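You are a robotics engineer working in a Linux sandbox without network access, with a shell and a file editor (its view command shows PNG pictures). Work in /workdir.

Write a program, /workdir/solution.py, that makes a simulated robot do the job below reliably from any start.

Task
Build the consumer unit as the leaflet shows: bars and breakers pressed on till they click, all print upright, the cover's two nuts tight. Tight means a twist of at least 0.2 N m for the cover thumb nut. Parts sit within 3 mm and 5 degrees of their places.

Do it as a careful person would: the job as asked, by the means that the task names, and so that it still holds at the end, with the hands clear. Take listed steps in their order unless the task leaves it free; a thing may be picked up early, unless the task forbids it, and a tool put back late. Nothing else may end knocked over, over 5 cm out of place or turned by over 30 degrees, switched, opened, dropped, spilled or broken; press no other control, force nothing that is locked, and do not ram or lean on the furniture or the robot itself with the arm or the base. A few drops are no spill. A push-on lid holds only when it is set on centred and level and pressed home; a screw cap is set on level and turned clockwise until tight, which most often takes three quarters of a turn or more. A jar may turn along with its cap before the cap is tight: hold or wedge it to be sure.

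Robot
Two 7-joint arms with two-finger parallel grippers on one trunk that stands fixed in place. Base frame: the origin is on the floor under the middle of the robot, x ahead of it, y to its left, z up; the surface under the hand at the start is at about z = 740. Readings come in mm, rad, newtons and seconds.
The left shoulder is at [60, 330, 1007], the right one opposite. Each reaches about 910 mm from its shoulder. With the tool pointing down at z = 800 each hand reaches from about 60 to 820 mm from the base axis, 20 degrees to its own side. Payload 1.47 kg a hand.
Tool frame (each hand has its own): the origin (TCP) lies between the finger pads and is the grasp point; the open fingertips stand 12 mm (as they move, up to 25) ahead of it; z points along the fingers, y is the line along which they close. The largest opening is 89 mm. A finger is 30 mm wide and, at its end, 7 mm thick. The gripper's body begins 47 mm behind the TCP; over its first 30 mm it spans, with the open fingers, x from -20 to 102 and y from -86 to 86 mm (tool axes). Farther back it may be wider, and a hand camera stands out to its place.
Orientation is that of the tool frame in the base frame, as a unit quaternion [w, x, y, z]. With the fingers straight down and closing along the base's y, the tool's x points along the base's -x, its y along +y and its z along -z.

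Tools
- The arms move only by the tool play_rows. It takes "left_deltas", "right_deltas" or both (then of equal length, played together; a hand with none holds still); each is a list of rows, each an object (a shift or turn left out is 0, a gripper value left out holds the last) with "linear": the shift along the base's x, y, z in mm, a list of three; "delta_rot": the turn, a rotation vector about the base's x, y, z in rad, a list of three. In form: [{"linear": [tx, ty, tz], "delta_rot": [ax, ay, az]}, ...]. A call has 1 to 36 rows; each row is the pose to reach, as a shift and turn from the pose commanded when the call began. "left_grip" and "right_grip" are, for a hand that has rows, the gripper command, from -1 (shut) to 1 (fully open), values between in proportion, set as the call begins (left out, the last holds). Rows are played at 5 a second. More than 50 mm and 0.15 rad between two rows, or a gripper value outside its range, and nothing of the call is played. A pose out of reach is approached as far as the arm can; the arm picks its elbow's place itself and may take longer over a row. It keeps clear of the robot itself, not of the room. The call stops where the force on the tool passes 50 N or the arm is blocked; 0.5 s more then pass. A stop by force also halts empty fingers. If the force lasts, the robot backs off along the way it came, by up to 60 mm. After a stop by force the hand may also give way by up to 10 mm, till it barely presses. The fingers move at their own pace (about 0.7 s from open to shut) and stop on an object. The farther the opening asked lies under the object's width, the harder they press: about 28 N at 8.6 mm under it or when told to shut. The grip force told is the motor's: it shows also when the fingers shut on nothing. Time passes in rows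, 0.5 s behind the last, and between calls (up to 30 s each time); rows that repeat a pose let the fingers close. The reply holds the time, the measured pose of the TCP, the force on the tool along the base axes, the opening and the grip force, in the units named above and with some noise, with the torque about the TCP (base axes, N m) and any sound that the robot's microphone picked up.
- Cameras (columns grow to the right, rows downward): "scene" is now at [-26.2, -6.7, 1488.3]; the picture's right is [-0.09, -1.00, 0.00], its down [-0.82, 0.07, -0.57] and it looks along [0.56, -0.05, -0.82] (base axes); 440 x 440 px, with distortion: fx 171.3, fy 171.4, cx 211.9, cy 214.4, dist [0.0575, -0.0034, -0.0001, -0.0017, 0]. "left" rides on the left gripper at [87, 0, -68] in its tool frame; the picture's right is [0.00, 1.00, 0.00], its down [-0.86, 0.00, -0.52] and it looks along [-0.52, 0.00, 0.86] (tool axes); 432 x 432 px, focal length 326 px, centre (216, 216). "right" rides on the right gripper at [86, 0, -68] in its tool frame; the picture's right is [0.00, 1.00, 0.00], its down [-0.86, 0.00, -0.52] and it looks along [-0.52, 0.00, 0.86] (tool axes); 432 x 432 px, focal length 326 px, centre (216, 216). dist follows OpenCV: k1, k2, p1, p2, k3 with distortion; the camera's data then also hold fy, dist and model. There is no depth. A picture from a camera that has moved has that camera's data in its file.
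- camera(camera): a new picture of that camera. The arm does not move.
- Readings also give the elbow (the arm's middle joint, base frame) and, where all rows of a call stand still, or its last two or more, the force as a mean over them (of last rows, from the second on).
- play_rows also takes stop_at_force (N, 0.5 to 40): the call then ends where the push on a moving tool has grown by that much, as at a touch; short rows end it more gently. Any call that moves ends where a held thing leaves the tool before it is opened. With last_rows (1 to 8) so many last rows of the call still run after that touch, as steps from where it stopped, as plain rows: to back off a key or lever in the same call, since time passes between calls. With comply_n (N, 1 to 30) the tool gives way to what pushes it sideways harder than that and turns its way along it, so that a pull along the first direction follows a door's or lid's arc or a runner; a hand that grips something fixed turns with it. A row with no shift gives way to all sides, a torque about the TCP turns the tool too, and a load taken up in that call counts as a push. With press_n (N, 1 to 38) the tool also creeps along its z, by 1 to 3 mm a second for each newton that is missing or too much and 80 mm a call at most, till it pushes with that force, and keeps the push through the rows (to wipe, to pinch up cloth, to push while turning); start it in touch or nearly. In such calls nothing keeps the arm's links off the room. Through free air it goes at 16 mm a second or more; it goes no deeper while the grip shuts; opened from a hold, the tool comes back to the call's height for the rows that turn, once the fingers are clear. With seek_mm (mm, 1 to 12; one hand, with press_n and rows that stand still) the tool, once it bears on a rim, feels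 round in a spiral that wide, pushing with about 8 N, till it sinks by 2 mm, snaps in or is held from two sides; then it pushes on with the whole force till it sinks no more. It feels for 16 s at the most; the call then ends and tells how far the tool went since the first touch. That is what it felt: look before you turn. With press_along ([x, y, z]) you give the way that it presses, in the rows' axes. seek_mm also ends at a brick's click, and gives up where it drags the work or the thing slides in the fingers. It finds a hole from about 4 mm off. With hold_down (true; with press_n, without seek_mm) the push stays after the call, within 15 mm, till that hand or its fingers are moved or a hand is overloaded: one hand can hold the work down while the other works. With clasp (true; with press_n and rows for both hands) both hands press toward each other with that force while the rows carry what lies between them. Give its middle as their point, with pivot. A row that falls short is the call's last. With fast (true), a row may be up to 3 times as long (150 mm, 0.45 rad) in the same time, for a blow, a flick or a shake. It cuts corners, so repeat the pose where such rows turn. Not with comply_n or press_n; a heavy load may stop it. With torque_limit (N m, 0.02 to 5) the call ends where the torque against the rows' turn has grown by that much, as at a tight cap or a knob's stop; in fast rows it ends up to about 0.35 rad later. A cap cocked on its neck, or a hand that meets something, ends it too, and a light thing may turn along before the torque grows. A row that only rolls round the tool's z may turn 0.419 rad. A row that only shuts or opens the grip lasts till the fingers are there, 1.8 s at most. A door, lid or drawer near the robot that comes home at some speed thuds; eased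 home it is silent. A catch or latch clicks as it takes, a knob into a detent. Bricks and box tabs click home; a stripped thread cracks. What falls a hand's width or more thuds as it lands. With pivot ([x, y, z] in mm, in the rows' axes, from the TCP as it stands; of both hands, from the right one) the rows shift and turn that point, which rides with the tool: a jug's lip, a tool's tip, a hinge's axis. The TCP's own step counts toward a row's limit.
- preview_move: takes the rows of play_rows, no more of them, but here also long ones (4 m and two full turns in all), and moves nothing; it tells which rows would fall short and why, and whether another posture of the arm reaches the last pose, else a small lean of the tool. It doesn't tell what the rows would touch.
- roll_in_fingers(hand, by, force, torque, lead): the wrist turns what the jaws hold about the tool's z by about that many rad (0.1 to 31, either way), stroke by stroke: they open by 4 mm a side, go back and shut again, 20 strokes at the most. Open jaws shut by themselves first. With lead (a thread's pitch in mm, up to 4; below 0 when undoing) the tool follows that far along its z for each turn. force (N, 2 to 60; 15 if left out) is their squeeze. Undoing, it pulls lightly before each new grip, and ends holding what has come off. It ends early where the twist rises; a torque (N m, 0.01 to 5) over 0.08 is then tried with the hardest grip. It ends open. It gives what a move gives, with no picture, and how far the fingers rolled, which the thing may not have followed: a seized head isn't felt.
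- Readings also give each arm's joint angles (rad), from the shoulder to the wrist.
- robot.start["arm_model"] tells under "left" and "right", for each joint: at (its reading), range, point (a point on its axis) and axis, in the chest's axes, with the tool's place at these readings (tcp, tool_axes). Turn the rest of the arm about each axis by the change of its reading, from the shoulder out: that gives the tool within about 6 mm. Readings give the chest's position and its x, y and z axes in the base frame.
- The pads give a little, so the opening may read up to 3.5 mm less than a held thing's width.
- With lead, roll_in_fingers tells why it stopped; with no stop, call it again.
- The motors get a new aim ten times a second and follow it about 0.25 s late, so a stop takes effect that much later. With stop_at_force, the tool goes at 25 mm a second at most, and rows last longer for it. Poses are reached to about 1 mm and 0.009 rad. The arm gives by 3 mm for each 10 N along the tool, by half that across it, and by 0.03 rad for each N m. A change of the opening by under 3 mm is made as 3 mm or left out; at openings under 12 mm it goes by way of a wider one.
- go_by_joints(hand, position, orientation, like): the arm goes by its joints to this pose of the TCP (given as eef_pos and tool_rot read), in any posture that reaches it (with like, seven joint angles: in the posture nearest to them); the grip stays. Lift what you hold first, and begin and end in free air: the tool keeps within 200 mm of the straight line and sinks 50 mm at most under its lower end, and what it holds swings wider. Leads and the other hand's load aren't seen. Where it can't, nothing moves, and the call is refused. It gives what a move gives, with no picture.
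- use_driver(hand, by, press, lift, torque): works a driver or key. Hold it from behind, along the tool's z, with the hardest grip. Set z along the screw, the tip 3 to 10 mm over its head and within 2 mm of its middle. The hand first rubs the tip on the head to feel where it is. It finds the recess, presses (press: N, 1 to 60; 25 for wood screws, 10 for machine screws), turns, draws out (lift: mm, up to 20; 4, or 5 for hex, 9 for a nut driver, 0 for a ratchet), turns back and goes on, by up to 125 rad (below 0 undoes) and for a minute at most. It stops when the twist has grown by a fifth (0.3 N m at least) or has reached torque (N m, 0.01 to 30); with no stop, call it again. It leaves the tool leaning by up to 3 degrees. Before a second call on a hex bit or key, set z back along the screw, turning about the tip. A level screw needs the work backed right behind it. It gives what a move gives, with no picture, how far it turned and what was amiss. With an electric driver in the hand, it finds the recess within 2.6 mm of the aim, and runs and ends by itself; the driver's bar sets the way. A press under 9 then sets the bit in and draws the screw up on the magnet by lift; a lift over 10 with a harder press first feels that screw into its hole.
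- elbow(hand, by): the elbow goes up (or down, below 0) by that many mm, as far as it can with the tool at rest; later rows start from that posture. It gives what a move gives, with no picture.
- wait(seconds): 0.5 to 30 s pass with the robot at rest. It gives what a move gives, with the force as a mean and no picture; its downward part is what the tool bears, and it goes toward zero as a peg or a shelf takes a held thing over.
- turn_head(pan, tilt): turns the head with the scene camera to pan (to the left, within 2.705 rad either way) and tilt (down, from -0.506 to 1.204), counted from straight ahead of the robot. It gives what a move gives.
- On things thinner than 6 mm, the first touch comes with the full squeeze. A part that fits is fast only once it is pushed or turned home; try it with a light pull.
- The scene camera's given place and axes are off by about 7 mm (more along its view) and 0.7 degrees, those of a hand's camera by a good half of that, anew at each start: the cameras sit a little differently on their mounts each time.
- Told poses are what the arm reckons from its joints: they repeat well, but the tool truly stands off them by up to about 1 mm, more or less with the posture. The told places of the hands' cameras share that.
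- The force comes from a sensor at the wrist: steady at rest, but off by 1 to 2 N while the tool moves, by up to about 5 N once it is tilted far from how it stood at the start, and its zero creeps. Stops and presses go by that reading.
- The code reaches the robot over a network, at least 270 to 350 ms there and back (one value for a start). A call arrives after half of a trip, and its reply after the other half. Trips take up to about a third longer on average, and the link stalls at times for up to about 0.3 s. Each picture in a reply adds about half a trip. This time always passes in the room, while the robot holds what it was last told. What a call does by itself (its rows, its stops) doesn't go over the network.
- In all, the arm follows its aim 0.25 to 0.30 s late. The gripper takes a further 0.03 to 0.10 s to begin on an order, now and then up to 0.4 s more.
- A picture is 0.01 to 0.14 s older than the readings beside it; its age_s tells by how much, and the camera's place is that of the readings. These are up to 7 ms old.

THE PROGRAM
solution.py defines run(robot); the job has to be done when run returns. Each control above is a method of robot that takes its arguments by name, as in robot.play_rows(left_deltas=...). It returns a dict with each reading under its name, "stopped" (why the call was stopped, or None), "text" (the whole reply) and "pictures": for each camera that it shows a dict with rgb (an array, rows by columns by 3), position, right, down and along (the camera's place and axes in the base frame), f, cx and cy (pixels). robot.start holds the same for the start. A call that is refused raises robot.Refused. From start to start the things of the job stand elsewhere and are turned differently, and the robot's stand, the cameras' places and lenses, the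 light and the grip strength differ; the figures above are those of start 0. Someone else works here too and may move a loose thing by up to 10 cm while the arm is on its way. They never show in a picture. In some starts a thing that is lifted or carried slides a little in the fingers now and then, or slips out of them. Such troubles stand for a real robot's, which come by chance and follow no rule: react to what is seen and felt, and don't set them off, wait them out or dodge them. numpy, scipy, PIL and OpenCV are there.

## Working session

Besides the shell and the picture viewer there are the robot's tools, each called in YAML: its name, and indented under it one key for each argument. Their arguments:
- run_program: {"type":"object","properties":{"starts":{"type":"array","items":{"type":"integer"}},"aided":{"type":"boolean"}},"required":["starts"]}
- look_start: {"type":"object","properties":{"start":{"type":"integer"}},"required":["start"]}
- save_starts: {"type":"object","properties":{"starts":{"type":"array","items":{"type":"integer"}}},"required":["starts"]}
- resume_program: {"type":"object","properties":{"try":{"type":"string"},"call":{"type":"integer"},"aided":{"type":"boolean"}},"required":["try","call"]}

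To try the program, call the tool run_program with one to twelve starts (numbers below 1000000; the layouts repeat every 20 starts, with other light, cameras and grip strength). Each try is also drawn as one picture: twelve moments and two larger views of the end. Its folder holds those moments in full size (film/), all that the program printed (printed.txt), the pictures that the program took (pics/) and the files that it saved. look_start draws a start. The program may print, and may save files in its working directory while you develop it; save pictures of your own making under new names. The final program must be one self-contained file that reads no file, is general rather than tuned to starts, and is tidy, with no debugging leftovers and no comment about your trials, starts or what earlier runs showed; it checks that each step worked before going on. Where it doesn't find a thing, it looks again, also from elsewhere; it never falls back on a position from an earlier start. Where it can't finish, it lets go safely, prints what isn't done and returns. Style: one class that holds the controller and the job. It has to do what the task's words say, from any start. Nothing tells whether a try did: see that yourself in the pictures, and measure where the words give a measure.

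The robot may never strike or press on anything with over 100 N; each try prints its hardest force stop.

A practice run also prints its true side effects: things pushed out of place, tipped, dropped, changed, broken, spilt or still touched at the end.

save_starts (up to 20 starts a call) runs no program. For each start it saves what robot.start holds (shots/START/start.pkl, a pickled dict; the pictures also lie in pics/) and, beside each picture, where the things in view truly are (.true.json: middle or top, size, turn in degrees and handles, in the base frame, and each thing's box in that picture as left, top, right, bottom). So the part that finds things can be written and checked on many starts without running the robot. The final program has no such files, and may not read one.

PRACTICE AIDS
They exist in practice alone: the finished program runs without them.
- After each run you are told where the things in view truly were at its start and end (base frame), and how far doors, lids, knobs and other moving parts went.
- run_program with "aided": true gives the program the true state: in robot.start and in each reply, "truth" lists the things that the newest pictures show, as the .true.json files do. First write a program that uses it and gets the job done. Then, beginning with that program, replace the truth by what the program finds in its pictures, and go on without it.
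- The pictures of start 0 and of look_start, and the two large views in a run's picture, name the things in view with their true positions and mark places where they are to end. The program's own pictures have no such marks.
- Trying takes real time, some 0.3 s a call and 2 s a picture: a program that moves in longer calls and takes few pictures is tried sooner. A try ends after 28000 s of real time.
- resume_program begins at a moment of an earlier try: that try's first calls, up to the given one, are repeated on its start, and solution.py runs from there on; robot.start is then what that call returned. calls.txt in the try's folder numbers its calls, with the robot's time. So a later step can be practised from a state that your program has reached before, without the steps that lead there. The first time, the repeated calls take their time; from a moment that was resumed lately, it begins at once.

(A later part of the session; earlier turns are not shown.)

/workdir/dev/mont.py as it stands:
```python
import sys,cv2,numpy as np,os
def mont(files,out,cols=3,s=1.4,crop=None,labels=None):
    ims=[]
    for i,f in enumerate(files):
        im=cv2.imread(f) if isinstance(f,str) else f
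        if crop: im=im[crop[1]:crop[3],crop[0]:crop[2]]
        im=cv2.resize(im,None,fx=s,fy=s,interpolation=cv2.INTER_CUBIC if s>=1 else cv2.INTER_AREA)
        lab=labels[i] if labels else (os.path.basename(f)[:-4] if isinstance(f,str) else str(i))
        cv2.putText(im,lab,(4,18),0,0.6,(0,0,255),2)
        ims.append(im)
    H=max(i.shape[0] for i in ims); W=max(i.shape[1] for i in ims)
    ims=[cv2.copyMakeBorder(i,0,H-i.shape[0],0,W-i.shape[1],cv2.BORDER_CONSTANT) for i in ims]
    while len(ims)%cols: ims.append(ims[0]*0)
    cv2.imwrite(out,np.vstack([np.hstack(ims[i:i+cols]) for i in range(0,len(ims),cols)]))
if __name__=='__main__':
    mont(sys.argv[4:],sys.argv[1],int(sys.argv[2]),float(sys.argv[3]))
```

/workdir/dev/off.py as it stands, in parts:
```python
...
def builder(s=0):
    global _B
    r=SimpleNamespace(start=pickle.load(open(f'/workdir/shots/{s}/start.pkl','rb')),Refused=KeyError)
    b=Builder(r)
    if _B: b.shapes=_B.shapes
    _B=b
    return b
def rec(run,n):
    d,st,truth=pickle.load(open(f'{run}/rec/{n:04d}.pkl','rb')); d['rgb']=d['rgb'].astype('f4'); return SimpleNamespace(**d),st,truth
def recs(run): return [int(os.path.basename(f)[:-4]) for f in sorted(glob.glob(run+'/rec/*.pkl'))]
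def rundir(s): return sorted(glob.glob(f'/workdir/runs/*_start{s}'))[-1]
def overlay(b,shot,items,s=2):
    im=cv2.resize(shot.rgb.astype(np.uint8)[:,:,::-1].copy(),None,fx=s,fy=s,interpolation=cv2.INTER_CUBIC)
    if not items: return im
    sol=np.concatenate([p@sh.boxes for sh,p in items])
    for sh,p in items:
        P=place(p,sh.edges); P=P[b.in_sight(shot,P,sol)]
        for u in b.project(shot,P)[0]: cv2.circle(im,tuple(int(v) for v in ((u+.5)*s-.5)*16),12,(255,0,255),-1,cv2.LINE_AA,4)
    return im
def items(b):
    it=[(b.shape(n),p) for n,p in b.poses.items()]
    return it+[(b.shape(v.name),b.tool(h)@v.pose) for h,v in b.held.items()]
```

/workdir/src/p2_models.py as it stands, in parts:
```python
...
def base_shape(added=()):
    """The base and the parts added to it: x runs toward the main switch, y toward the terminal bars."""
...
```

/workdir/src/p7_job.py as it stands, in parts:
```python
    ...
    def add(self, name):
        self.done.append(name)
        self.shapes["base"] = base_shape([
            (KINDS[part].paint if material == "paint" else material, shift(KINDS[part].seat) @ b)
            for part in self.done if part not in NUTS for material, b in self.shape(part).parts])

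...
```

run_program:
  starts: [40,45,47]
  aided: true

```text
start 40: the program ran to its end; ended at 464 s after 283 calls; force stops 1, the hardest at 72 N; side effects: fb busbar is still touched; picture: runs/014_start40/film.png
truly, at the start (base frame, mm): consumer unit base middle [515.0, -100.0, 776.0], turned -90.0 degrees; consumer unit cover middle [402.0, -367.0, 750.0], turned 16.0 degrees; neutral terminal bar middle [290.0, -139.0, 747.0], turned 89.0 degrees; earth terminal bar middle [351.0, -159.0, 747.0], turned -29.0 degrees; insulated busbar middle [459.0, 127.0, 746.0], turned -97.0 degrees; main switch module middle [308.0, 359.0, 758.0], turned 178.0 degrees; earth leakage module middle [385.0, 202.0, 758.0], turned -179.0 degrees; hob breaker module middle [563.0, 136.0, 749.0], turned -36.0 degrees; oven breaker module middle [478.0, 360.0, 749.0], turned -93.0 degrees; socket breaker module middle [338.0, 81.0, 749.0], turned -148.0 degrees; fridge breaker module middle [299.0, 181.0, 749.0], turned -18.0 degrees; light breaker module middle [689.0, 16.0, 749.0], turned 88.0 degrees; cover thumb nut middle [709.0, -295.0, 748.0], turned -144.0 degrees; cover thumb nut middle [620.0, -461.0, 748.0], turned -85.0 degrees; leaflet middle [834.0, -42.0, 873.0], turned -84.0 degrees
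truly, at the end (base frame, mm): consumer unit base middle [515.0, -100.0, 776.0], turned -90.0 degrees; consumer unit cover middle [402.0, -367.0, 750.0], turned 16.0 degrees; neutral terminal bar middle [290.0, -139.0, 747.0], turned 89.0 degrees; earth terminal bar middle [351.0, -159.0, 747.0], turned -29.0 degrees; insulated busbar middle [335.0, -457.0, 1034.0], turned -29.0 degrees; main switch module middle [308.0, 359.0, 758.0], turned 178.0 degrees; earth leakage module middle [385.0, 202.0, 758.0], turned -179.0 degrees; hob breaker module middle [563.0, 136.0, 749.0], turned -36.0 degrees; oven breaker module middle [478.0, 360.0, 749.0], turned -93.0 degrees; socket breaker module middle [338.0, 81.0, 749.0], turned -148.0 degrees; fridge breaker module middle [299.0, 181.0, 749.0], turned -18.0 degrees; light breaker module middle [689.0, 16.0, 749.0], turned 88.0 degrees
Not done: busbar (['it does not click']) and what follows it.

start 45: the program ran to its end; ended at 243 s after 122 calls; force stops 1, the hardest at 77 N; side effects: fb earth is still touched; picture: runs/014_start45/film.png
truly, at the start (base frame, mm): consumer unit base middle [556.0, -68.0, 776.0], turned -86.0 degrees; consumer unit cover middle [478.0, -458.0, 750.0], turned -8.0 degrees; neutral terminal bar middle [376.0, 94.0, 747.0], turned 75.0 degrees; earth terminal bar middle [396.0, -261.0, 747.0], turned -165.0 degrees; insulated busbar middle [382.0, -45.0, 753.0], turned -103.0 degrees; main switch module middle [475.0, 130.0, 758.0], turned -19.0 degrees; earth leakage module middle [713.0, 124.0, 758.0], turned -179.0 degrees; hob breaker module middle [408.0, 429.0, 749.0], turned 7.0 degrees; oven breaker module middle [340.0, 242.0, 749.0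], turned -178.0 degrees; socket breaker module middle [638.0, 240.0, 749.0], turned -129.0 degrees; fridge breaker module middle [492.0, 281.0, 749.0], turned -173.0 degrees; light breaker module middle [612.0, 126.0, 749.0], turned -78.0 degrees; cover thumb nut middle [539.0, -282.0, 748.0], turned -135.0 degrees; cover thumb nut middle [700.0, -283.0, 748.0], turned -1.0 degrees
truly, at the end (base frame, mm): consumer unit base middle [555.0, -68.0, 776.0], turned -86.0 degrees; consumer unit cover middle [478.0, -458.0, 750.0], turned -8.0 degrees; neutral terminal bar middle [376.0, 94.0, 747.0], turned 75.0 degrees; earth terminal bar middle [361.0, -470.0, 1031.0], turned -28.0 degrees; insulated busbar middle [500.0, -72.0, 757.0], turned -86.0 degrees; main switch module middle [475.0, 130.0, 758.0], turned -19.0 degrees; earth leakage module middle [713.0, 124.0, 758.0], turned -179.0 degrees; hob breaker module middle [408.0, 429.0, 749.0], turned 7.0 degrees; oven breaker module middle [340.0, 242.0, 749.0], turned -178.0 degrees; socket breaker module middle [638.0, 240.0, 749.0], turned -129.0 degrees; fridge breaker module middle [492.0, 281.0, 749.0], turned -173.0 degrees; light breaker module middle [612.0, 126.0, 749.0], turned -78.0 degrees; cover thumb nut middle [539.0, -282.0, 748.0], turned -135.0 degrees; cover thumb nut middle [700.0, -283.0, 748.0], turned -1.0 degrees
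Not done: earth bar (['there is no place to put it down']) and what follows it.

start 47: the program ran to its end; ended at 225 s after 123 calls; force stops 0; side effects: fb earth is still touched; picture: runs/014_start47/film.png
truly, at the start (base frame, mm): consumer unit base middle [497.0, -136.0, 776.0], turned 13.0 degrees; consumer unit cover middle [389.0, -435.0, 750.0], turned -90.0 degrees; neutral terminal bar middle [254.0, -230.0, 747.0], turned 83.0 degrees; earth terminal bar middle [272.0, -58.0, 747.0], turned -89.0 degrees; insulated busbar middle [315.0, -202.0, 753.0], turned -105.0 degrees; main switch module middle [361.0, 359.0, 758.0], turned 27.0 degrees; earth leakage module middle [540.0, 256.0, 758.0], turned -90.0 degrees; hob breaker module middle [237.0, 44.0, 749.0], turned -144.0 degrees; oven breaker module middle [556.0, 81.0, 749.0], turned -161.0 degrees; socket breaker module middle [308.0, 136.0, 749.0], turned -65.0 degrees; fridge breaker module middle [427.0, 158.0, 749.0], turned -74.0 degrees; light breaker module middle [301.0, 246.0, 749.0], turned 5.0 degrees; cover thumb nut middle [626.0, -332.0, 748.0], turned 160.0 degrees; cover thumb nut middle [578.0, -400.0, 748.0], turned -178.0 degrees
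truly, at the end (base frame, mm): consumer unit base middle [494.0, -140.0, 776.0], turned 14.0 degrees; consumer unit cover middle [389.0, -435.0, 750.0], turned -90.0 degrees; neutral terminal bar middle [254.0, -230.0, 747.0], turned 83.0 degrees; earth terminal bar middle [360.0, -470.0, 1031.0], turned -29.0 degrees; insulated busbar middle [508.0, -193.0, 757.0], turned -166.0 degrees; main switch module middle [361.0, 359.0, 758.0], turned 27.0 degrees; earth leakage module middle [540.0, 256.0, 758.0], turned -90.0 degrees; hob breaker module middle [237.0, 44.0, 749.0], turned -144.0 degrees; oven breaker module middle [556.0, 81.0, 749.0], turned -161.0 degrees; socket breaker module middle [308.0, 136.0, 749.0], turned -65.0 degrees; fridge breaker module middle [427.0, 158.0, 749.0], turned -74.0 degrees; light breaker module middle [301.0, 246.0, 749.0], turned 5.0 degrees
Not done: earth bar (['there is no place to put it down']) and what follows it.
```

```bash
cd /workdir && grep -v " go_b\| shot" runs/014_start45/log.txt | cut -c1-230 | head -150
```

```text
  #1 t1 l play 1x [0. 0. 0.] [0. 0. 0.] left_grip=1.0 -> [379.7, 96.9, 1088.8] F [0.03, -0.01, -0.11] T [0.0, 0.0, 0.0] w 88.800  
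  #2 t2 r play 1x [0. 0. 0.] [0. 0. 0.] right_grip=1.0 -> [422.4, -189.5, 1011.5] F [-0.03, -0.1, 0.02] T [0.02, 0.01, 0.0] w 88.800  
detect cpu 1.156 [4, 6, 8, 10, 12, 14, 16, 18] missing [] {'base': [559.0, -66.0, 740.0], 'leaflet': [890.0, -122.0, 740.0]}
calibrated cpu 0.488 table 739.001 base [556.01 -68.05 739.    -0.    -0.   -85.58] L [-4.8  -2.76  9.08  0.1   0.12  0.23] [0.97 0.99 1.04] R [ 4.63  2.31  1.04 -0.45 -0.04  0.28] [0.91 1.01 1.1 ]
detect cpu 5.725 [4, 6, 8, 10, 12, 14, 16, 18] missing [] {'leaflet': [885.0, -118.0, 739.0], 'busbar': [382.0, -46.0, 739.0], 'earth bar': [399.0, -274.0, 746.0], 'neutral bar': [363.0, 97.0, 746.0], 'main switch': [442.0, 141.0,
== pick @41 busbar []
    plan right w 12.000 lean 0.000 tip [0.   0.   5.75] cpu 0.794
  #42 t98 r play 1x [0. 0. 0.] [0. 0. 0.] right_grip=-0.37 -> [360.3, -470.1, 1039.9] F [-0.22, -0.38, 0.12] T [0.06, -0.02, 0.0] w 27.500  
    measure base score 0.702 share 0.256 moved [ 1.6   0.44 -0.    0.   -0.   -0.35] cpu 0.009
    measure busbar score 0.528 share 1.000 moved [-0.69 -1.26 -0.   -0.    0.   -0.34] cpu 0.008
  #45 t103 r play 1x [ 1.1 -1.5 -7.6] [-0.001  0.002 -0.006]  -> [383.1, -47.7, 838.8] F [-0.1, -0.3, 0.3] T [0.05, -0.02, 0.0] w 27.500  
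  #46 t106 r play 14x [ -0.    0.8 -68.3] [ 0.    -0.     0.004] stop_at_force=7 -> [383.1, -46.7, 770.4] F [-0.2, -0.4, 0.3] T [0.06, -0.02, 0.0] w 27.500  
  #47 t108 r play 1x [0. 0. 0.] [0. 0. 0.] right_grip=-1.0 -> [383.1, -46.6, 770.7] F [-0.06, -0.52, 0.48] T [0.13, -0.02, 0.0] w 12.000  
  #48 t110 r play 7x [ 0.  0. 92.] [0. 0. 0.]  -> [383.3, -46.8, 863.1] F [-0.1, -0.6, -0.2] T [0.09, -0.02, -0.01] w 12.000  
    measure busbar score 0.372 share 0.711 moved [-1.07 -1.05 -6.98  1.32  1.4  -0.04] cpu 0.136
== pass_on @49 right ['busbar']
 -- seat right
    measure busbar score 0.509 share 0.683 moved [-1.27  0.23  5.36  0.   -0.63 -0.12] cpu 0.035
    measure base score 0.524 share 0.568 moved [ 1.29  0.27 -0.   -0.   -0.   -0.28] cpu 0.014
  #53 t119 r play 2x [-0.5  0.3 -5.6] [-0.013  0.001 -0.006]  -> [498.0, -72.5, 864.0] F [-0.1, -0.7, -0.5] T [0.11, -0.01, 0.0] w 12.000  
  #54 t120 r play 2x [1.  0.7 0. ] [-0.001 -0.001  0.005]  -> [499.1, -71.2, 863.9] F [0.1, -0.7, -0.6] T [0.09, 0.02, 0.01] w 12.000  
  #55 t124 r play 16x [  0.1  -0.5 -76.9] [-0.001 -0.001 -0.003] stop_at_force=7 -> [499.4, -71.7, 786.6] F [-0.1, -0.5, -0.5] T [0.07, -0.02, 0.0] w 12.000  
    measure busbar score 0.573 share 0.707 moved [ 1.01 -0.26  0.44  0.28 -0.14  0.18] cpu 0.008
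    measure base score 0.473 share 0.312 moved [-0.05  0.3  -0.   -0.   -0.   -0.06] cpu 0.010
  #57 t126 r play 2x [-0.2 -0.6 -0. ] [-0.003 -0.005 -0.003]  -> [499.2, -73.0, 786.3] F [0.0, -0.5, -0.6] T [0.08, 0.0, 0.0] w 12.000  
  #58 t128 r play 2x [-0.   0.4  0.2] [0.005 0.003 0.003]  -> [499.1, -72.5, 786.4] F [-0.1, -0.5, -0.3] T [0.06, -0.02, 0.0] w 12.000  
  #59 t129 r play 5x [  0.    0.  -13.8] [ 0.002 -0.001 -0.001] stop_at_force=5 -> [499.6, -72.6, 778.5] F [0.3, -1.2, -1.1] T [0.02, -0.01, -0.03] w 12.000  stopped in row 5 (right hand): the force on the tool changed by as much 
 -- press right [499.14 -72.5  774.6 ]
  #60 t131 r play 3x [-0.2 -0.  -3. ] [0. 0. 0.]  -> [499.1, -72.5, 776.7] F [0.82, -2.73, -0.33] T [0.01, -0.09, -0.01] w 12.000  
  #61 t132 r play 3x [ 0.1 -0.2 -3. ] [0. 0. 0.]  -> [499.8, -72.5, 775.7] F [-0.81, -3.18, 4.43] T [-0.02, 0.19, 0.01] w 12.000  
  #62 t134 r play 3x [-0.4 -0.2 -3. ] [0. 0. 0.]  -> [499.9, -72.3, 775.1] F [-1.23, -3.22, 7.96] T [-0.27, 0.21, 0.0] w 12.000  
  #63 t136 r play 3x [-0.5 -0.3 -3. ] [0. 0. 0.]  -> [499.8, -72.4, 774.2] F [-1.49, -3.19, 11.42] T [-0.26, 0.21, -0.01] w 12.000  
  #64 t137 r play 3x [-0.4 -0.3 -3. ] [0. 0. 0.]  -> [499.9, -72.4, 774.0] F [-3.73, -4.46, 17.11] T [-0.25, 0.21, -0.03] w 12.000  
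  #65 t139 r play 3x [-0.7 -0.4 -3. ] [0. 0. 0.]  -> [499.7, -72.6, 773.4] F [-3.99, -5.32, 20.57] T [-0.41, 0.35, 0.01] w 12.000  heard: snap
 -- ease_off right
  #66 t140 r play 4x [-0.5 -0.6  6.3] [0. 0. 0.]  -> [499.7, -72.6, 773.4] F [1.84, -1.69, 8.77] T [-0.24, 0.13, 0.02] w 12.400  
  #67 t142 r play 3x [ 0.2 -0.1  2.7] [0. 0. 0.]  -> [499.2, -72.9, 773.4] F [4.53, 1.04, 2.85] T [-0.1, 0.05, 0.01] w 12.400  
  #68 t144 r play 3x [0.6 0.2 0.9] [0. 0. 0.]  -> [498.8, -73.0, 773.6] F [3.44, -0.21, 2.09] T [-0.1, 0.03, 0.0] w 12.400  
  #69 t145 r play 1x [0. 0. 0.] [0. 0. 0.] right_grip=-0.62 -> [498.8, -72.9, 773.5] F [0.2, -0.55, 0.29] T [0.07, 0.01, -0.01] w 17.200  
  #70 t148 r play 6x [ 0.  0. 89.] [0. 0. 0.]  -> [497.4, -74.8, 860.5] F [0.1, -0.7, -0.1] T [0.1, 0.02, 0.0] w 17.200  
 -- confirm right busbar
    measure base score 0.574 share 0.589 moved [ 0.33 -0.86 -0.   -0.   -0.    0.01] cpu 0.019
    measure busbar score 0.738 share 1.000 moved [-0.2   0.6  -0.   -0.   -0.   -0.01] cpu 0.011
    measure busbar score 0.756 share 0.856 moved [-0.54 -0.76 -1.23 -1.39  0.55  0.03] cpu 0.011
DONE busbar t 147.500
== pick @71 earth bar []
    plan left w 80.000 lean 0.000 tip [ 0.   0.  14.5] cpu 0.810
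  #72 t150 l play 1x [0. 0. 0.] [0. 0. 0.] left_grip=1.0 -> [359.8, 470.2, 1039.1] F [-0.61, -0.26, -0.16] T [0.05, -0.08, 0.0] w 88.800  
    measure cover score 0.926 share 0.029 moved [ 1.1  -0.72  0.   -0.    0.    0.2 ] cpu 0.005
    measure earth bar score 0.635 share 1.000 moved [-0.02 -0.   -0.58 -0.    0.36  0.  ] cpu 0.005
  #77 t161 l play 1x [-1.2 -1.4 -7.6] [-0.002  0.001  0.003]  -> [394.4, -261.0, 830.9] F [-0.2, 0.1, 0.2] T [0.0, -0.02, 0.0] w 88.800  
  #78 t164 l play 14x [  1.3   0.8 -68.7] [-0.     0.003  0.003] stop_at_force=7 -> [395.6, -260.5, 762.2] F [-0.8, -0.2, 0.3] T [0.04, -0.11, 0.0] w 88.800  
  #79 t166 l play 1x [0. 0. 0.] [0. 0. 0.] left_grip=-1.0 -> [395.7, -260.8, 762.5] F [-0.88, -0.13, 1.5] T [0.02, 0.0, 0.0] w 80.000  
  #80 t169 l play 7x [ 0.  0. 92.] [0. 0. 0.]  -> [396.0, -260.3, 853.7] F [-0.3, -0.1, -0.6] T [0.01, -0.04, 0.0] w 80.000  
    measure earth bar score 0.662 share 0.828 moved [-0.08 -0.73  1.2   1.34  0.22 -0.27] cpu 0.005
== pass_on @81 left ['earth bar']
 -- hand_over left
  #82 t171 r play 1x [0. 0. 0.] [0. 0. 0.] right_grip=-0.42 -> [360.2, -470.1, 1038.9] F [-0.06, -0.49, -0.01] T [0.06, -0.02, -0.01] w 26.500  
    measure earth bar score 0.268 share 0.894 moved [ 0.59 -0.29 -4.16 -0.69  0.2  -0.35] cpu 0.098
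  #86 t180 r play 1x [ 2.4  3.7 -6.9] [-0.005  0.011 -0.005]  -> [459.7, 123.6, 976.3] F [-0.1, -0.7, 0.0] T [0.09, -0.01, 0.02] w 26.500  
  #87 t184 r play 15x [ 15.9  26.9 -65.3] [-0.004  0.     0.003] stop_at_force=7 -> [476.5, 151.3, 911.8] F [-0.2, -0.7, 0.3] T [0.08, -0.03, 0.02] w 26.500  
  #88 t185 r play 2x [-0.7 -0.6 -0.6] [-0.    -0.002  0.   ]  -> [475.1, 150.2, 910.6] F [-0.3, -0.9, 0.2] T [0.1, -0.04, 0.03] w 26.500  
  #89 t186 r play 1x [0. 0. 0.] [0. 0. 0.] right_grip=-1.0 -> [475.4, 150.6, 911.0] F [0.5, 0.38, 0.42] T [0.25, -0.12, 0.06] w 14.100  
  #90 t188 l play 1x [0. 0. 0.] [0. 0. 0.] left_grip=1.0 -> [486.2, 170.9, 903.6] F [-2.91, -2.04, -1.72] T [-0.14, -0.1, 0.2] w 88.800  
  #91 t189 l play 3x [33.2 60.6 31.6] [0. 0. 0.]  -> [519.1, 231.2, 934.8] F [-2.6, -1.7, -1.6] T [-0.17, -0.08, 0.18] w 88.800  
    measure earth bar score 0.382 share 0.694 moved [-0.08 -1.17 -2.42  0.24 -3.15 -0.17] cpu 0.093
== pass_on @92 right ['earth bar']
 -- seat right
    measure earth bar score 0.377 share 0.787 moved [ 1.11  0.33  3.67 -0.33  2.64  0.35] cpu 0.096
    measure base score 0.414 share 0.606 moved [-0.69 -0.41 -0.    0.    0.    0.03] cpu 0.019
  #96 t196 r play 2x [-0.8  3.3 -3.4] [-0.047 -0.011 -0.005]  -> [618.7, -116.1, 863.9] F [-0.3, -0.5, 0.3] T [0.08, -0.04, 0.0] w 14.100  
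  #97 t200 r play 16x [ -1.    0.  -77.4] [0.002 0.003 0.001] stop_at_force=7 -> [617.3, -116.0, 786.1] F [-0.2, -0.6, 0.2] T [0.09, -0.03, 0.0] w 14.100  
    measure earth bar score 0.300 share 0.776 moved [-9.17 -0.17  2.55 -0.1   6.65 -0.02] cpu 0.099
    measure base score 0.216 share 0.264 moved [ 0.3  -0.31  0.   -0.    0.   -0.24] cpu 0.012
  #99 t202 r play 2x [ 0.5 -6.3 -1.4] [-0.114 -0.007 -0.003]  -> [618.1, -122.5, 784.8] F [-0.3, -0.6, 0.0] T [0.09, -0.04, -0.01] w 14.100  
  #100 t204 r play 2x [-0.3  0.2 -0.1] [ 0.001 -0.006 -0.001]  -> [617.7, -122.6, 784.6] F [-0.1, -0.5, 0.0] T [0.08, -0.02, -0.01] w 14.100  
  #101 t205 r play 2x [0.1 0.3 0.1] [ 0.     0.001 -0.001]  -> [617.8, -122.4, 784.6] F [-0.1, -0.5, 0.0] T [0.09, 0.0, -0.01] w 14.100  
  #102 t207 r play 5x [ -0.    0.1 -13.9] [ 0.001  0.001 -0.002] stop_at_force=5 -> [617.4, -122.5, 784.0] F [-1.3, -0.3, 0.0] T [0.03, 0.02, 0.03] w 14.100  stopped in row 3 (right hand): the force on the tool changed by as much 
 -- press right [ 617.76 -122.29  772.71]
  #103 t208 r play 3x [ 0.1  0.1 -3. ] [0. 0. 0.]  -> [617.3, -122.5, 781.3] F [-1.22, -0.77, 0.37] T [0.12, -0.03, 0.02] w 14.100  
  #104 t210 r play 3x [ 0.1  0.1 -3. ] [0. 0. 0.]  -> [617.4, -122.3, 778.0] F [-0.55, -0.66, 0.33] T [0.1, -0.04, 0.0] w 14.100  
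  #105 t211 r play 3x [ 0.1 -0.  -3. ] [0. 0. 0.]  -> [617.3, -121.7, 777.8] F [-2.43, -1.44, 3.43] T [-0.04, 0.01, 0.01] w 14.100  
  #106 t213 r play 3x [ 0.  -0.4 -3. ] [0. 0. 0.]  -> [617.4, -121.5, 777.6] F [-5.04, -2.11, 8.47] T [-0.09, 0.02, 0.04] w 14.100  
  #107 t214 r play 3x [-0.2 -0.5 -3. ] [0. 0. 0.]  -> [617.4, -121.4, 777.5] F [-7.32, -1.97, 13.34] T [-0.24, 0.08, 0.06] w 14.100  
  #108 t216 r play 3x [-0.4 -0.6 -3. ] [0. 0. 0.]  -> [617.5, -121.4, 777.5] F [-9.73, -2.06, 18.24] T [-0.27, 0.25, 0.03] w 14.100  
  #109 t217 r play 3x [-0.6 -0.6 -3. ] [0. 0. 0.]  -> [617.5, -121.4, 777.5] F [-10.54, -2.85, 22.62] T [-0.29, 0.3, 0.06] w 14.100  
  #110 t219 r play 3x [-0.7 -0.6 -3. ] [0. 0. 0.]  -> [617.5, -121.4, 777.4] F [-13.01, -2.98, 27.44] T [-0.27, 0.35, 0.05] w 14.100  
  #111 t220 r play 3x [-0.9 -0.6 -3. ] [0. 0. 0.]  -> [617.4, -121.5, 777.4] F [-13.21, -2.68, 31.11] T [-0.18, 0.37, 0.06] w 14.100  
  #112 t222 r play 3x [-0.9 -0.6 -3. ] [0. 0. 0.]  -> [617.4, -121.5, 777.3] F [-14.13, -3.63, 35.44] T [-0.12, 0.35, 0.09] w 14.100  
  #113 t224 r play 3x [-0.9 -0.6 -3. ] [0. 0. 0.]  -> [617.3, -121.6, 777.2] F [-14.61, -3.56, 39.19] T [-0.08, 0.34, 0.09] w 14.100  
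  #114 t225 r play 3x [-0.9 -0.6 -2.3] [0. 0. 0.]  -> [617.2, -121.5, 776.4] F [-13.48, -2.78, 39.99] T [-0.01, 0.35, 0.08] w 14.100  
  #115 t227 r play 3x [-0.8 -0.6 -2. ] [0. 0. 0.]  -> [617.1, -121.7, 774.1] F [-11.77, -2.56, 38.86] T [-0.02, 0.35, 0.18] w 14.100  
  #116 t228 r play 3x [-0.6 -0.5 -2.4] [0. 0. 0.]  -> [617.5, -121.4, 772.9] F [-11.72, -1.94, 40.16] T [0.01, 0.41, 0.15] w 14.100  
  #117 t230 r play 3x [-0.8 -0.6 -1.9] [0. 0. 0.]  -> [617.3, -121.7, 771.3] F [-8.94, -0.55, 39.52] T [0.02, 0.37, 0.13] w 14.500  
  #118 t231 r play 3x [-0.5 -0.3 -2.2] [0. 0. 0.]  -> [617.1, -122.2, 769.0] F [-8.14, -0.58, 37.81] T [0.1, -0.01, 0.0] w 14.100  stops so far: 1, the hardest at 77 N | stopped in row 3 (right hand): the force on the tool passed 
!! seat RuntimeError it does not click
!! pass_on RuntimeError it does not click
  #119 t233 r play 7x [ 0.   0.  93.4] [0. 0. 0.]  -> [617.3, -122.4, 861.5] F [-0.5, -0.6, -0.3] T [0.09, -0.07, 0.0] w 14.100  stops so far: 1, the hardest at 77 N
== pass_on @119 right ['earth bar']
 -- seat right
    measure earth bar score 0.340 share 0.556 moved [ 6.59 -0.51  6.55  0.24 -6.94 -0.29] cpu 0.086
    measure base score 0.566 share 0.450 moved [-0.13  1.03  0.   -0.   -0.    0.29] cpu 0.013
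!! seat RuntimeError it has slid too far in the fingers
!! pass_on RuntimeError it has slid too far in the fingers
== pass_on @121 right ['earth bar']
 -- put_down right
!! put_down RuntimeError there is no place to put it down
!! pass_on RuntimeError there is no place to put it down
== pass_on @121 right ['earth bar']
 -- put_down right
!! put_down RuntimeError there is no place to put it down
!! pass_on RuntimeError there is no place to put it down
== pass_on @121 right ['earth bar']
 -- put_down right
!! put_down RuntimeError there is no place to put it down
!! pass_on RuntimeError there is no place to put it down
== pass_on @121 right ['earth bar']
 -- put_down right
!! put_down RuntimeError there is no place to put it down
!! pass_on RuntimeError there is no place to put it down
== pass_on @121 right ['earth bar']
 -- put_down right
!! put_down RuntimeError there is no place to put it down
!! pass_on RuntimeError there is no place to put it down
== pass_on @121 right ['earth bar']
 -- put_down right
!! put_down RuntimeError there is no place to put it down
!! pass_on RuntimeError there is no place to put it down
== pass_on @121 right ['earth bar']
 -- put_down right
!! put_down RuntimeError there is no place to put it down
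!! pass_on RuntimeError there is no place to put it down
END sim 243 real 301 cpu 14 calls 122
```

```bash
cd /workdir && cat > dev/sh.py <<'E'
"""sh.py run n1 n2 ... : shots with the state's model (as it was after the step) drawn over them"""
from off import *
b=builder(); run=sys.argv[1]; run=run if '/' in run else rundir(int(run)); ims=[]; ns=recs(run)
raw=os.environ.get('RAW'); S=float(os.environ.get('S',1.5))
for n in map(int,sys.argv[2:]):
    shot,st,truth=rec(run,n); b.__dict__.update(st); done=list(b.done); b.done=[]; b.shapes['base']=base_shape()
    for d in done: b.add(d)
    ims.append(overlay(b,shot,[] if raw else items(b),S))
mont(ims,'/tmp/m.png',int(os.environ.get('C',3)),1,labels=sys.argv[2:])
E
ls runs/014_start45/rec | tr '\n' ' '; cd dev && RAW=1 python sh.py 45 49 52 56 81 85 92 95 98 120
```

```text
0004.pkl 0006.pkl 0008.pkl 0010.pkl 0012.pkl 0014.pkl 0016.pkl 0018.pkl 0020.pkl 0023.pkl 0027.pkl 0031.pkl 0034.pkl 0036.pkl 0039.pkl 0041.pkl 0044.pkl 0049.pkl 0052.pkl 0056.pkl 0071.pkl 0076.pkl 0081.pkl 0085.pkl 0092.pkl 0095.pkl 0098.pkl 0121.pkl Traceback (most recent call last):
  File "/workdir/dev/sh.py", line 6, in <module>
    shot,st,truth=rec(run,n); b.__dict__.update(st); done=list(b.done); b.done=[]; b.shapes['base']=base_shape()
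                  ~~~^^^^^^^
  File "/workdir/dev/off.py", line 18, in rec
    d,st,truth=pickle.load(open(f'{run}/rec/{n:04d}.pkl','rb')); d['rgb']=d['rgb'].astype('f4'); return SimpleNamespace(**d),st,truth
                           ~~~~^^^^^^^^^^^^^^^^^^^^^^^^^^^^^^^
FileNotFoundError: [Errno 2] No such file or directory: '/workdir/runs/014_start45/rec/0120.pkl'
```

View /tmp/m.png

```text
The path /tmp/m.png does not exist. Please provide a valid path.
```

```bash
cd /workdir/dev && S=1.3 RAW=1 python sh.py 45 49 52 56 81 85 92 95 98 121
```

```text
(no output)
```

View /tmp/m.png

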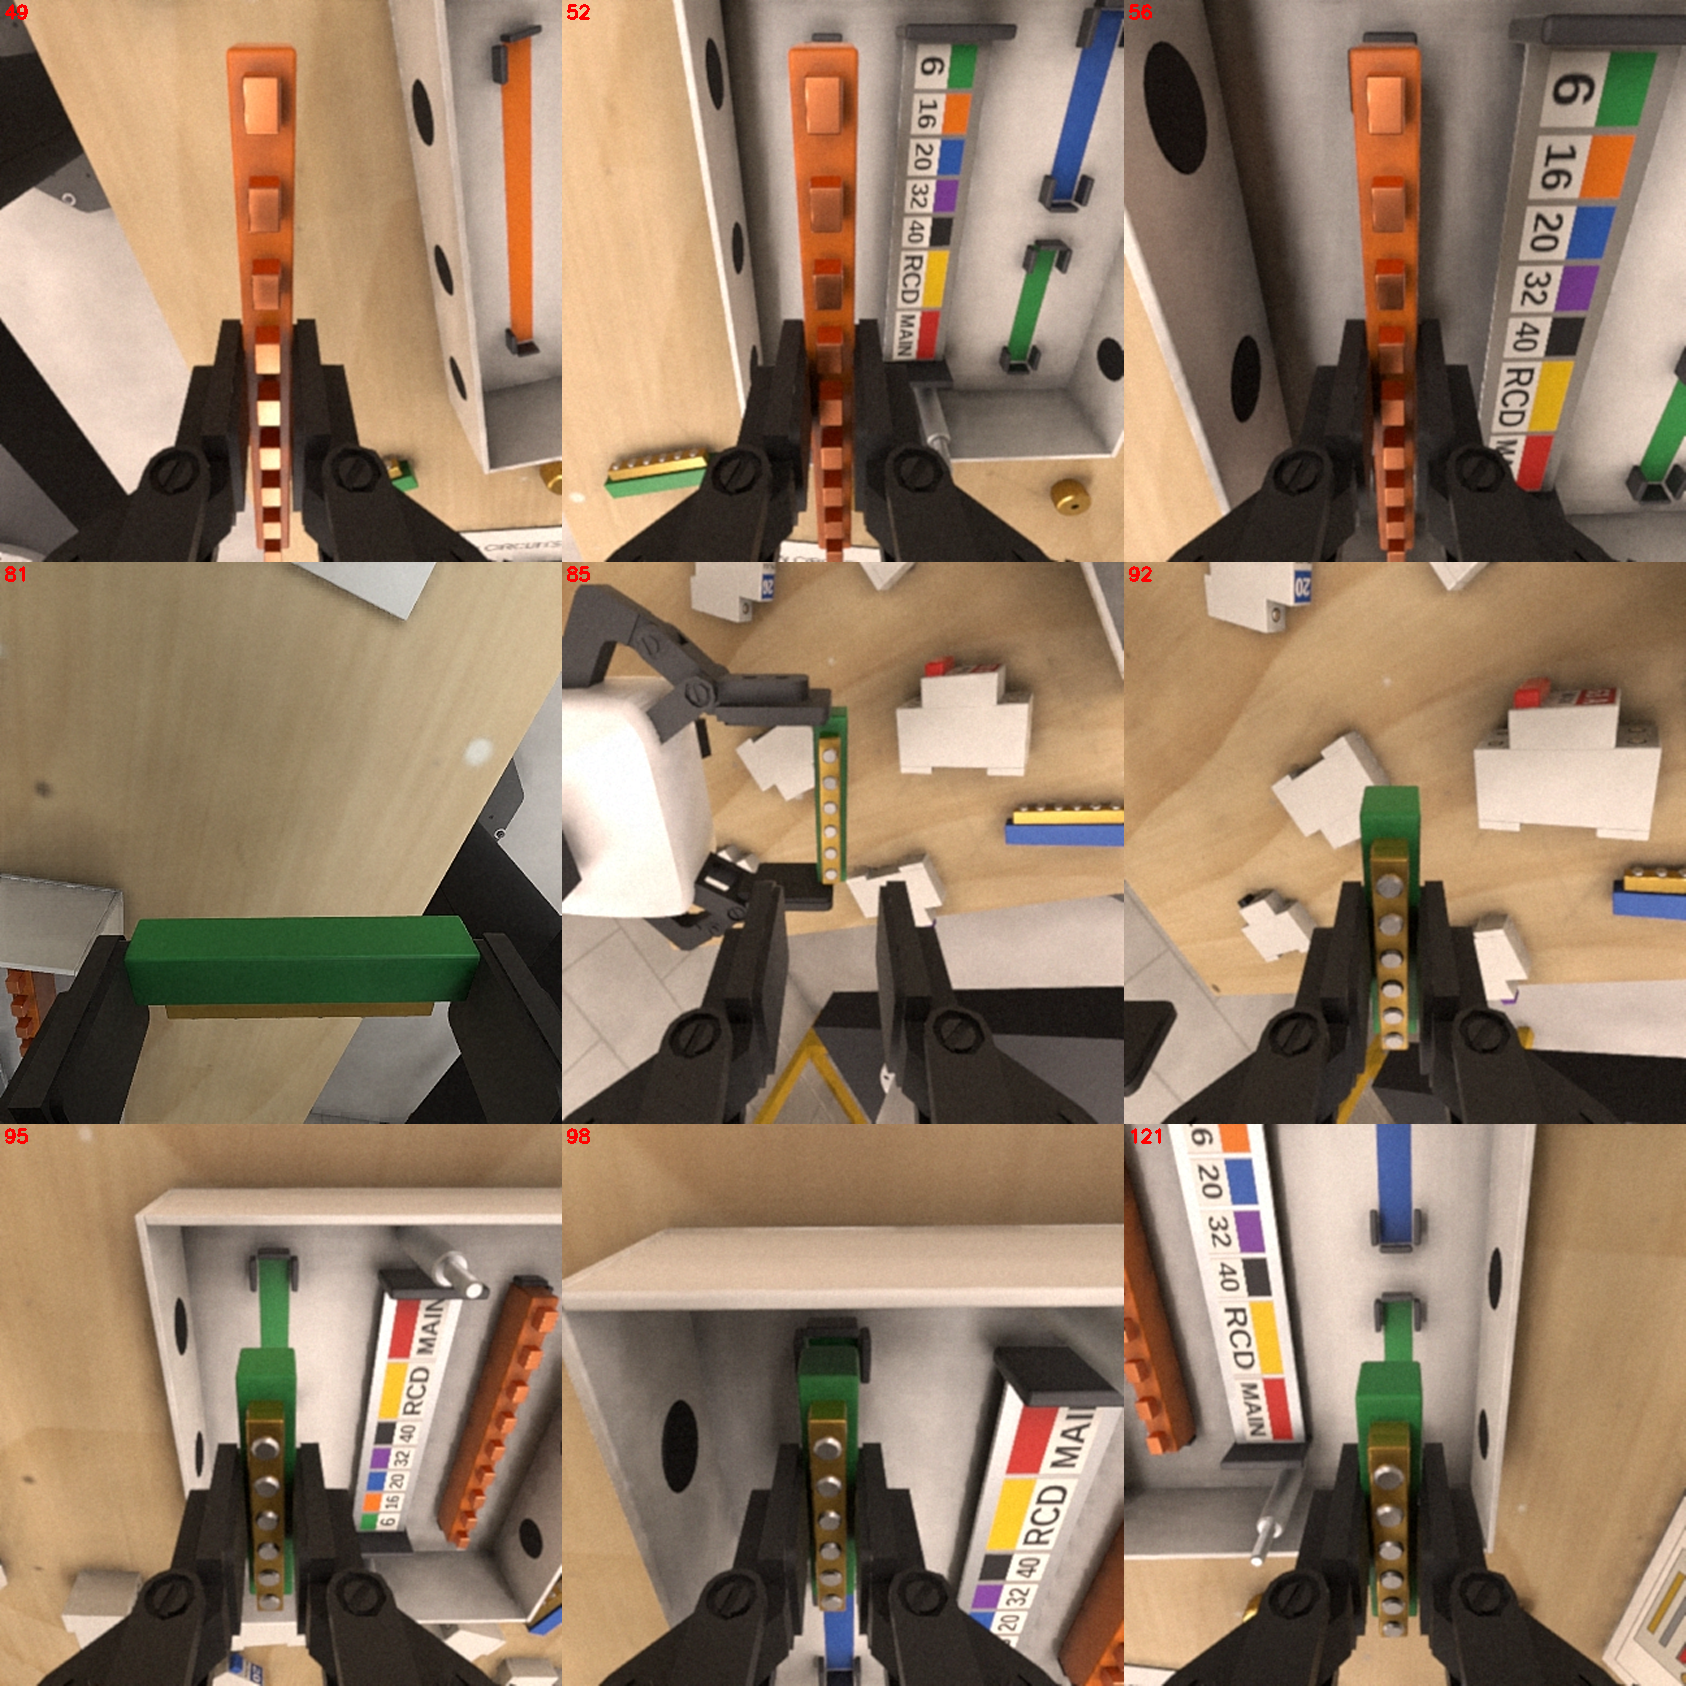

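```bash
cd /workdir && grep -v " go_b\| shot" runs/014_start40/log.txt | cut -c1-200 | sed -n '6,75p'
```

```text
== pick @39 busbar []
    plan right w 27.000 lean 0.000 tip [-42.57   0.    13.5 ] cpu 1.356
  #40 t88 r play 1x [0. 0. 0.] [0. 0. 0.] right_grip=-0.03 -> [360.0, -469.8, 1040.1] F [0.26, 0.04, 0.23] T [-0.02, 0.04, 0.0] w 43.200  
    measure base score 0.232 share 0.094 moved [0.46 1.12 0.   0.   0.   0.16] cpu 0.008
    measure hob breaker score 0.271 share 0.682 moved [ 0.   -0.38  0.69  0.08  0.   -0.  ] cpu 0.006
    measure busbar score 0.790 share 1.000 moved [-0.03 -0.    0.12  0.    0.23 -0.  ] cpu 0.009
    measure earth leakage module score 0.349 share 0.749 moved [-0.    0.01  0.71 -0.01 -0.   -0.  ] cpu 0.006
    measure socket breaker score 0.134 share 0.588 moved [ 0.    0.06 -1.36  0.3  -0.    0.  ] cpu 0.005
  #46 t98 r play 1x [ 1.   0.3 -7.6] [0.    0.003 0.006]  -> [466.2, 170.4, 839.1] F [0.0, 0.1, 0.1] T [-0.01, 0.0, 0.0] w 42.900  
  #47 t102 r play 14x [ -1.3  -0.1 -68.9] [-0.002 -0.007 -0.002] stop_at_force=7 -> [464.8, 170.3, 769.6] F [0.2, 0.2, 0.4] T [-0.03, 0.02, 0.0] w 42.900  
  #48 t104 r play 1x [0. 0. 0.] [0. 0. 0.] right_grip=-1.0 -> [465.0, 170.0, 769.8] F [0.03, 0.3, 0.59] T [-0.12, 0.03, -0.01] w 27.100  
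  #49 t106 r play 7x [ 0.  0. 92.] [0. 0. 0.]  -> [465.4, 170.7, 862.4] F [0.1, 0.0, -0.5] T [-0.02, 0.01, 0.0] w 27.100  
    measure busbar score 0.234 share 0.695 moved [-9.8   0.72  1.21  0.08  0.37  0.04] cpu 0.123
== pass_on @50 right ['busbar']
 -- hand_over right
  #51 t108 l play 1x [0. 0. 0.] [0. 0. 0.] left_grip=-0.46 -> [359.9, 470.1, 1038.4] F [-0.02, -0.01, -0.06] T [-0.03, -0.01, 0.0] w 24.100  
    measure busbar score 0.244 share 0.782 moved [-1.68  0.33 -3.37  2.32 -0.08 -0.17] cpu 0.147
  #55 t117 l play 1x [-2.7 -5.2 -6.7] [-0.029  0.029  0.   ]  -> [512.9, 238.7, 928.9] F [0.1, -2.1, 0.3] T [0.15, -0.01, -0.17] w 24.100  
  #56 t120 l play 15x [-35.6 -56.  -27.8] [-0.005 -0.002 -0.   ] stop_at_force=7 -> [477.3, 182.0, 899.9] F [0.0, -2.1, 0.0] T [0.13, 0.0, -0.17] w 24.100  
  #57 t122 l play 2x [-0.   0.6  0.9] [ 0.004  0.    -0.001]  -> [477.5, 183.7, 900.9] F [0.0, -2.4, 0.2] T [0.15, -0.02, -0.19] w 24.100  
  #58 t123 l play 2x [-0.2 -0.8  0.1] [ 0.004  0.    -0.001]  -> [477.4, 182.0, 901.0] F [0.2, -2.1, 0.4] T [0.15, -0.01, -0.19] w 24.100  
  #59 t124 l play 1x [0. 0. 0.] [0. 0. 0.] left_grip=-1.0 -> [477.2, 181.7, 901.4] F [-0.41, -2.68, 1.21] T [0.06, 0.02, -0.17] w 11.900  
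  #60 t126 r play 1x [0. 0. 0.] [0. 0. 0.] right_grip=-0.17 -> [482.7, 135.1, 914.6] F [0.81, 0.13, -0.07] T [0.02, 0.12, 0.02] w 37.300  
  #61 t127 r play 3x [-19.4 -24.5  69.3] [0. 0. 0.]  -> [462.7, 109.4, 983.4] F [0.4, 0.5, 0.2] T [-0.07, 0.07, -0.02] w 37.300  
    measure busbar score 0.151 share 0.838 moved [-12.58  -0.68   1.48   0.24   9.6    1.18] cpu 0.136
== pass_on @62 left ['busbar']
 -- seat left
    measure busbar score 0.282 share 0.847 moved [-16.96   0.48 -11.52  -0.06   2.64  -1.25] cpu 0.135
    measure base score 0.791 share 0.576 moved [ 0.61  0.1  -0.   -0.    0.    0.06] cpu 0.016
  #67 t136 l play 3x [ 0.6 14.2 13.7] [ 0.046 -0.005  0.02 ]  -> [460.2, -71.2, 879.9] F [0.1, -0.4, -0.7] T [0.09, 0.01, 0.0] w 11.900  
  #68 t140 l play 16x [ -0.8  -0.3 -77.3] [-0.     0.005  0.004] stop_at_force=7 -> [459.4, -71.7, 804.5] F [0.6, 0.5, 2.9] T [-0.43, 0.02, 0.07] w 11.900  
    measure busbar score 0.379 share 0.768 moved [-3.88 -0.01  3.45  0.07 12.13 -0.04] cpu 0.162
    measure base score 0.682 share 0.381 moved [ 0.34  0.11  0.   -0.    0.    0.04] cpu 0.013
  #70 t142 l play 3x [ 0.  -6.6  0.3] [ 0.227 -0.    -0.001]  -> [459.1, -78.3, 804.6] F [-0.2, 0.8, 1.9] T [-0.36, 0.03, -0.02] w 11.900  
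  #71 t144 l play 5x [  0.3   0.  -13.8] [-0.001  0.003  0.   ] stop_at_force=5 -> [459.8, -79.8, 791.3] F [-0.4, 0.0, 3.0] T [-0.48, 0.03, -0.05] w 11.900  
 -- press left [459.42 -78.25 792.83]
  #72 t145 l play 3x [-0.2  0.7 -3. ] [0. 0. 0.]  -> [459.4, -78.1, 788.1] F [0.0, 0.26, 2.58] T [-0.39, 0.04, 0.03] w 11.900  
  #73 t147 l play 3x [ 0.  -0.1 -3. ] [0. 0. 0.]  -> [459.4, -77.5, 784.5] F [-0.16, 0.43, 2.49] T [-0.38, 0.05, 0.01] w 11.900  
  #74 t148 l play 3x [ 0.  -0.4 -3. ] [0. 0. 0.]  -> [459.8, -77.9, 781.9] F [-0.27, 1.57, 2.63] T [-0.46, 0.04, -0.05] w 11.900  
  #75 t150 l play 3x [-0.2 -0.1 -3. ] [0. 0. 0.]  -> [459.2, -78.5, 779.5] F [0.29, 0.28, 3.01] T [-0.48, 0.05, 0.03] w 11.900  
  #76 t151 l play 3x [ 0.1  0.1 -3. ] [0. 0. 0.]  -> [459.2, -78.5, 779.5] F [-2.09, 2.02, 8.07] T [-0.37, 0.07, 0.04] w 11.900  
  #77 t152 l play 3x [-0.   0.2 -3. ] [0. 0. 0.]  -> [459.3, -78.6, 779.5] F [-4.38, 4.35, 13.77] T [-0.26, 0.12, 0.02] w 11.900  
  #78 t154 l play 3x [-0.3  0.5 -3. ] [0. 0. 0.]  -> [459.6, -79.3, 779.2] F [-4.58, 4.52, 18.02] T [0.05, 0.2, 0.01] w 11.900  
  #79 t155 l play 3x [-0.4  0.8 -3. ] [0. 0. 0.]  -> [459.6, -79.3, 779.2] F [-4.6, 5.47, 22.53] T [0.03, 0.26, -0.01] w 11.900  
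  #80 t157 l play 3x [-0.4  0.9 -3. ] [0. 0. 0.]  -> [459.6, -79.3, 779.2] F [-6.22, 6.07, 27.46] T [0.13, 0.24, 0.0] w 11.900  
  #81 t158 l play 3x [-0.6  0.9 -3. ] [0. 0. 0.]  -> [459.6, -79.4, 779.2] F [-6.07, 5.74, 31.49] T [0.25, 0.26, 0.01] w 11.900  
  #82 t160 l play 3x [-0.6  1.  -3. ] [0. 0. 0.]  -> [459.6, -79.4, 779.2] F [-7.83, 6.41, 36.39] T [0.28, 0.26, 0.02] w 11.900  
  #83 t161 l play 3x [-0.7  1.  -3. ] [0. 0. 0.]  -> [460.0, -79.3, 778.3] F [-7.7, 6.4, 39.58] T [0.19, 0.29, 0.02] w 11.900  
  #84 t162 l play 3x [-0.9  1.  -2.8] [0. 0. 0.]  -> [459.8, -79.6, 776.2] F [-6.07, 4.62, 39.31] T [0.07, 0.28, 0.04] w 11.900  
  #85 t164 l play 3x [-0.7  1.  -2.9] [0. 0. 0.]  -> [459.8, -79.0, 770.4] F [-4.16, 2.72, 38.13] T [0.01, 0.09, -0.01] w 11.900  stops so far: 1, the hardest at 72 N | stopped in row 3 (left hand): t
  #86 t166 l play 3x [-0.5  0.5 -3. ] [0. 0. 0.]  -> [460.3, -79.3, 770.3] F [-2.04, 2.51, 6.35] T [-0.01, 0.14, -0.03] w 11.900  stops so far: 1, the hardest at 72 N
  #87 t167 l play 3x [-0.6  0.7 -3. ] [0. 0. 0.]  -> [460.2, -79.2, 770.3] F [-2.45, 3.02, 10.53] T [-0.03, 0.19, -0.05] w 11.900  stops so far: 1, the hardest at 72 N
!! seat RuntimeError it does not click
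!! pass_on RuntimeError it does not click
  #88 t169 l play 8x [  0.    0.  112.1] [0. 0. 0.]  -> [459.1, -77.8, 876.6] F [0.1, 0.1, -0.9] T [0.02, 0.02, 0.0] w 11.900  stops so far: 1, the hardest at 72 N
== pass_on @88 left ['busbar']
 -- seat left
    measure busbar score 0.166 share 0.774 moved [-0.61  0.12 -0.12 -0.22  0.97 -0.11] cpu 0.136
    measure base score 0.775 share 0.594 moved [-0.42 -0.2   0.    0.    0.   -0.08] cpu 0.015
  #91 t172 l play 2x [0.4 0.4 0.4] [ 0.015 -0.001  0.003]  -> [459.8, -77.9, 881.7] F [0.1, 0.1, -0.9] T [0.03, 0.03, -0.01] w 11.900  stops so far: 1, the hardest at 72 N
  #92 t176 l play 16x [ -0.3  -0.1 -76.4] [0.002 0.001 0.002] stop_at_force=7 -> [459.3, -77.9, 805.8] F [0.0, 0.2, -0.9] T [0.01, 0.01, 0.0] w 11.900  stops so far: 1, the hardest at 72 N
    measure busbar score 0.247 share 0.679 moved [ 1.16  0.33  9.   -0.11  5.16  0.86] cpu 0.143
    measure base score 0.744 share 0.336 moved [ 0.28  0.1   0.   -0.    0.    0.02] cpu 0.012
  #94 t178 l play 2x [ 1.  -5.5 -7.8] [ 0.091  0.003 -0.021]  -> [460.9, -83.1, 798.9] F [0.1, 0.5, -0.9] T [-0.02, 0.03, 0.0] w 11.900  stops so far: 1, the hardest at 72 N
  #95 t179 l play 2x [-0.5 -0.2 -0.7] [0.002 0.003 0.003]  -> [460.5, -84.0, 797.3] F [0.1, 0.3, -0.9] T [-0.02, 0.02, 0.01] w 11.900  stops so far: 1, the hardest at 72 N
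  #96 t181 l play 2x [-0.2  0.5  0.5] [0.002 0.003 0.003]  -> [459.5, -82.8, 797.3] F [0.2, 0.3, -0.9] T [0.0, 0.03, 0.01] w 11.900  stops so far: 1, the hardest at 72 N
  #97 t182 l play 2x [ 0.6 -0.5  0.5] [-0.    -0.004  0.002]  -> [460.6, -83.7, 797.8] F [0.0, 0.4, -0.8] T [-0.02, 0.01, 0.01] w 11.900  stops so far: 1, the hardest at 72 N
  #98 t183 l play 2x [-0.2  0.2  0.1] [-0.     0.004 -0.005]  -> [460.5, -83.4, 798.4] F [0.1, 0.3, -0.9] T [0.0, 0.02, 0.01] w 11.900  stops so far: 1, the hardest at 72 N
  #99 t185 l play 5x [ -0.2   0.  -14.4] [-0.002 -0.004  0.004] stop_at_force=5 -> [460.6, -83.7, 785.2] F [0.2, 0.6, 2.2] T [-0.4, 0.04, 0.0] w 11.900  stops so far: 1, the hardest at 72 N
 -- press left [460.3  -83.4  785.98]
```

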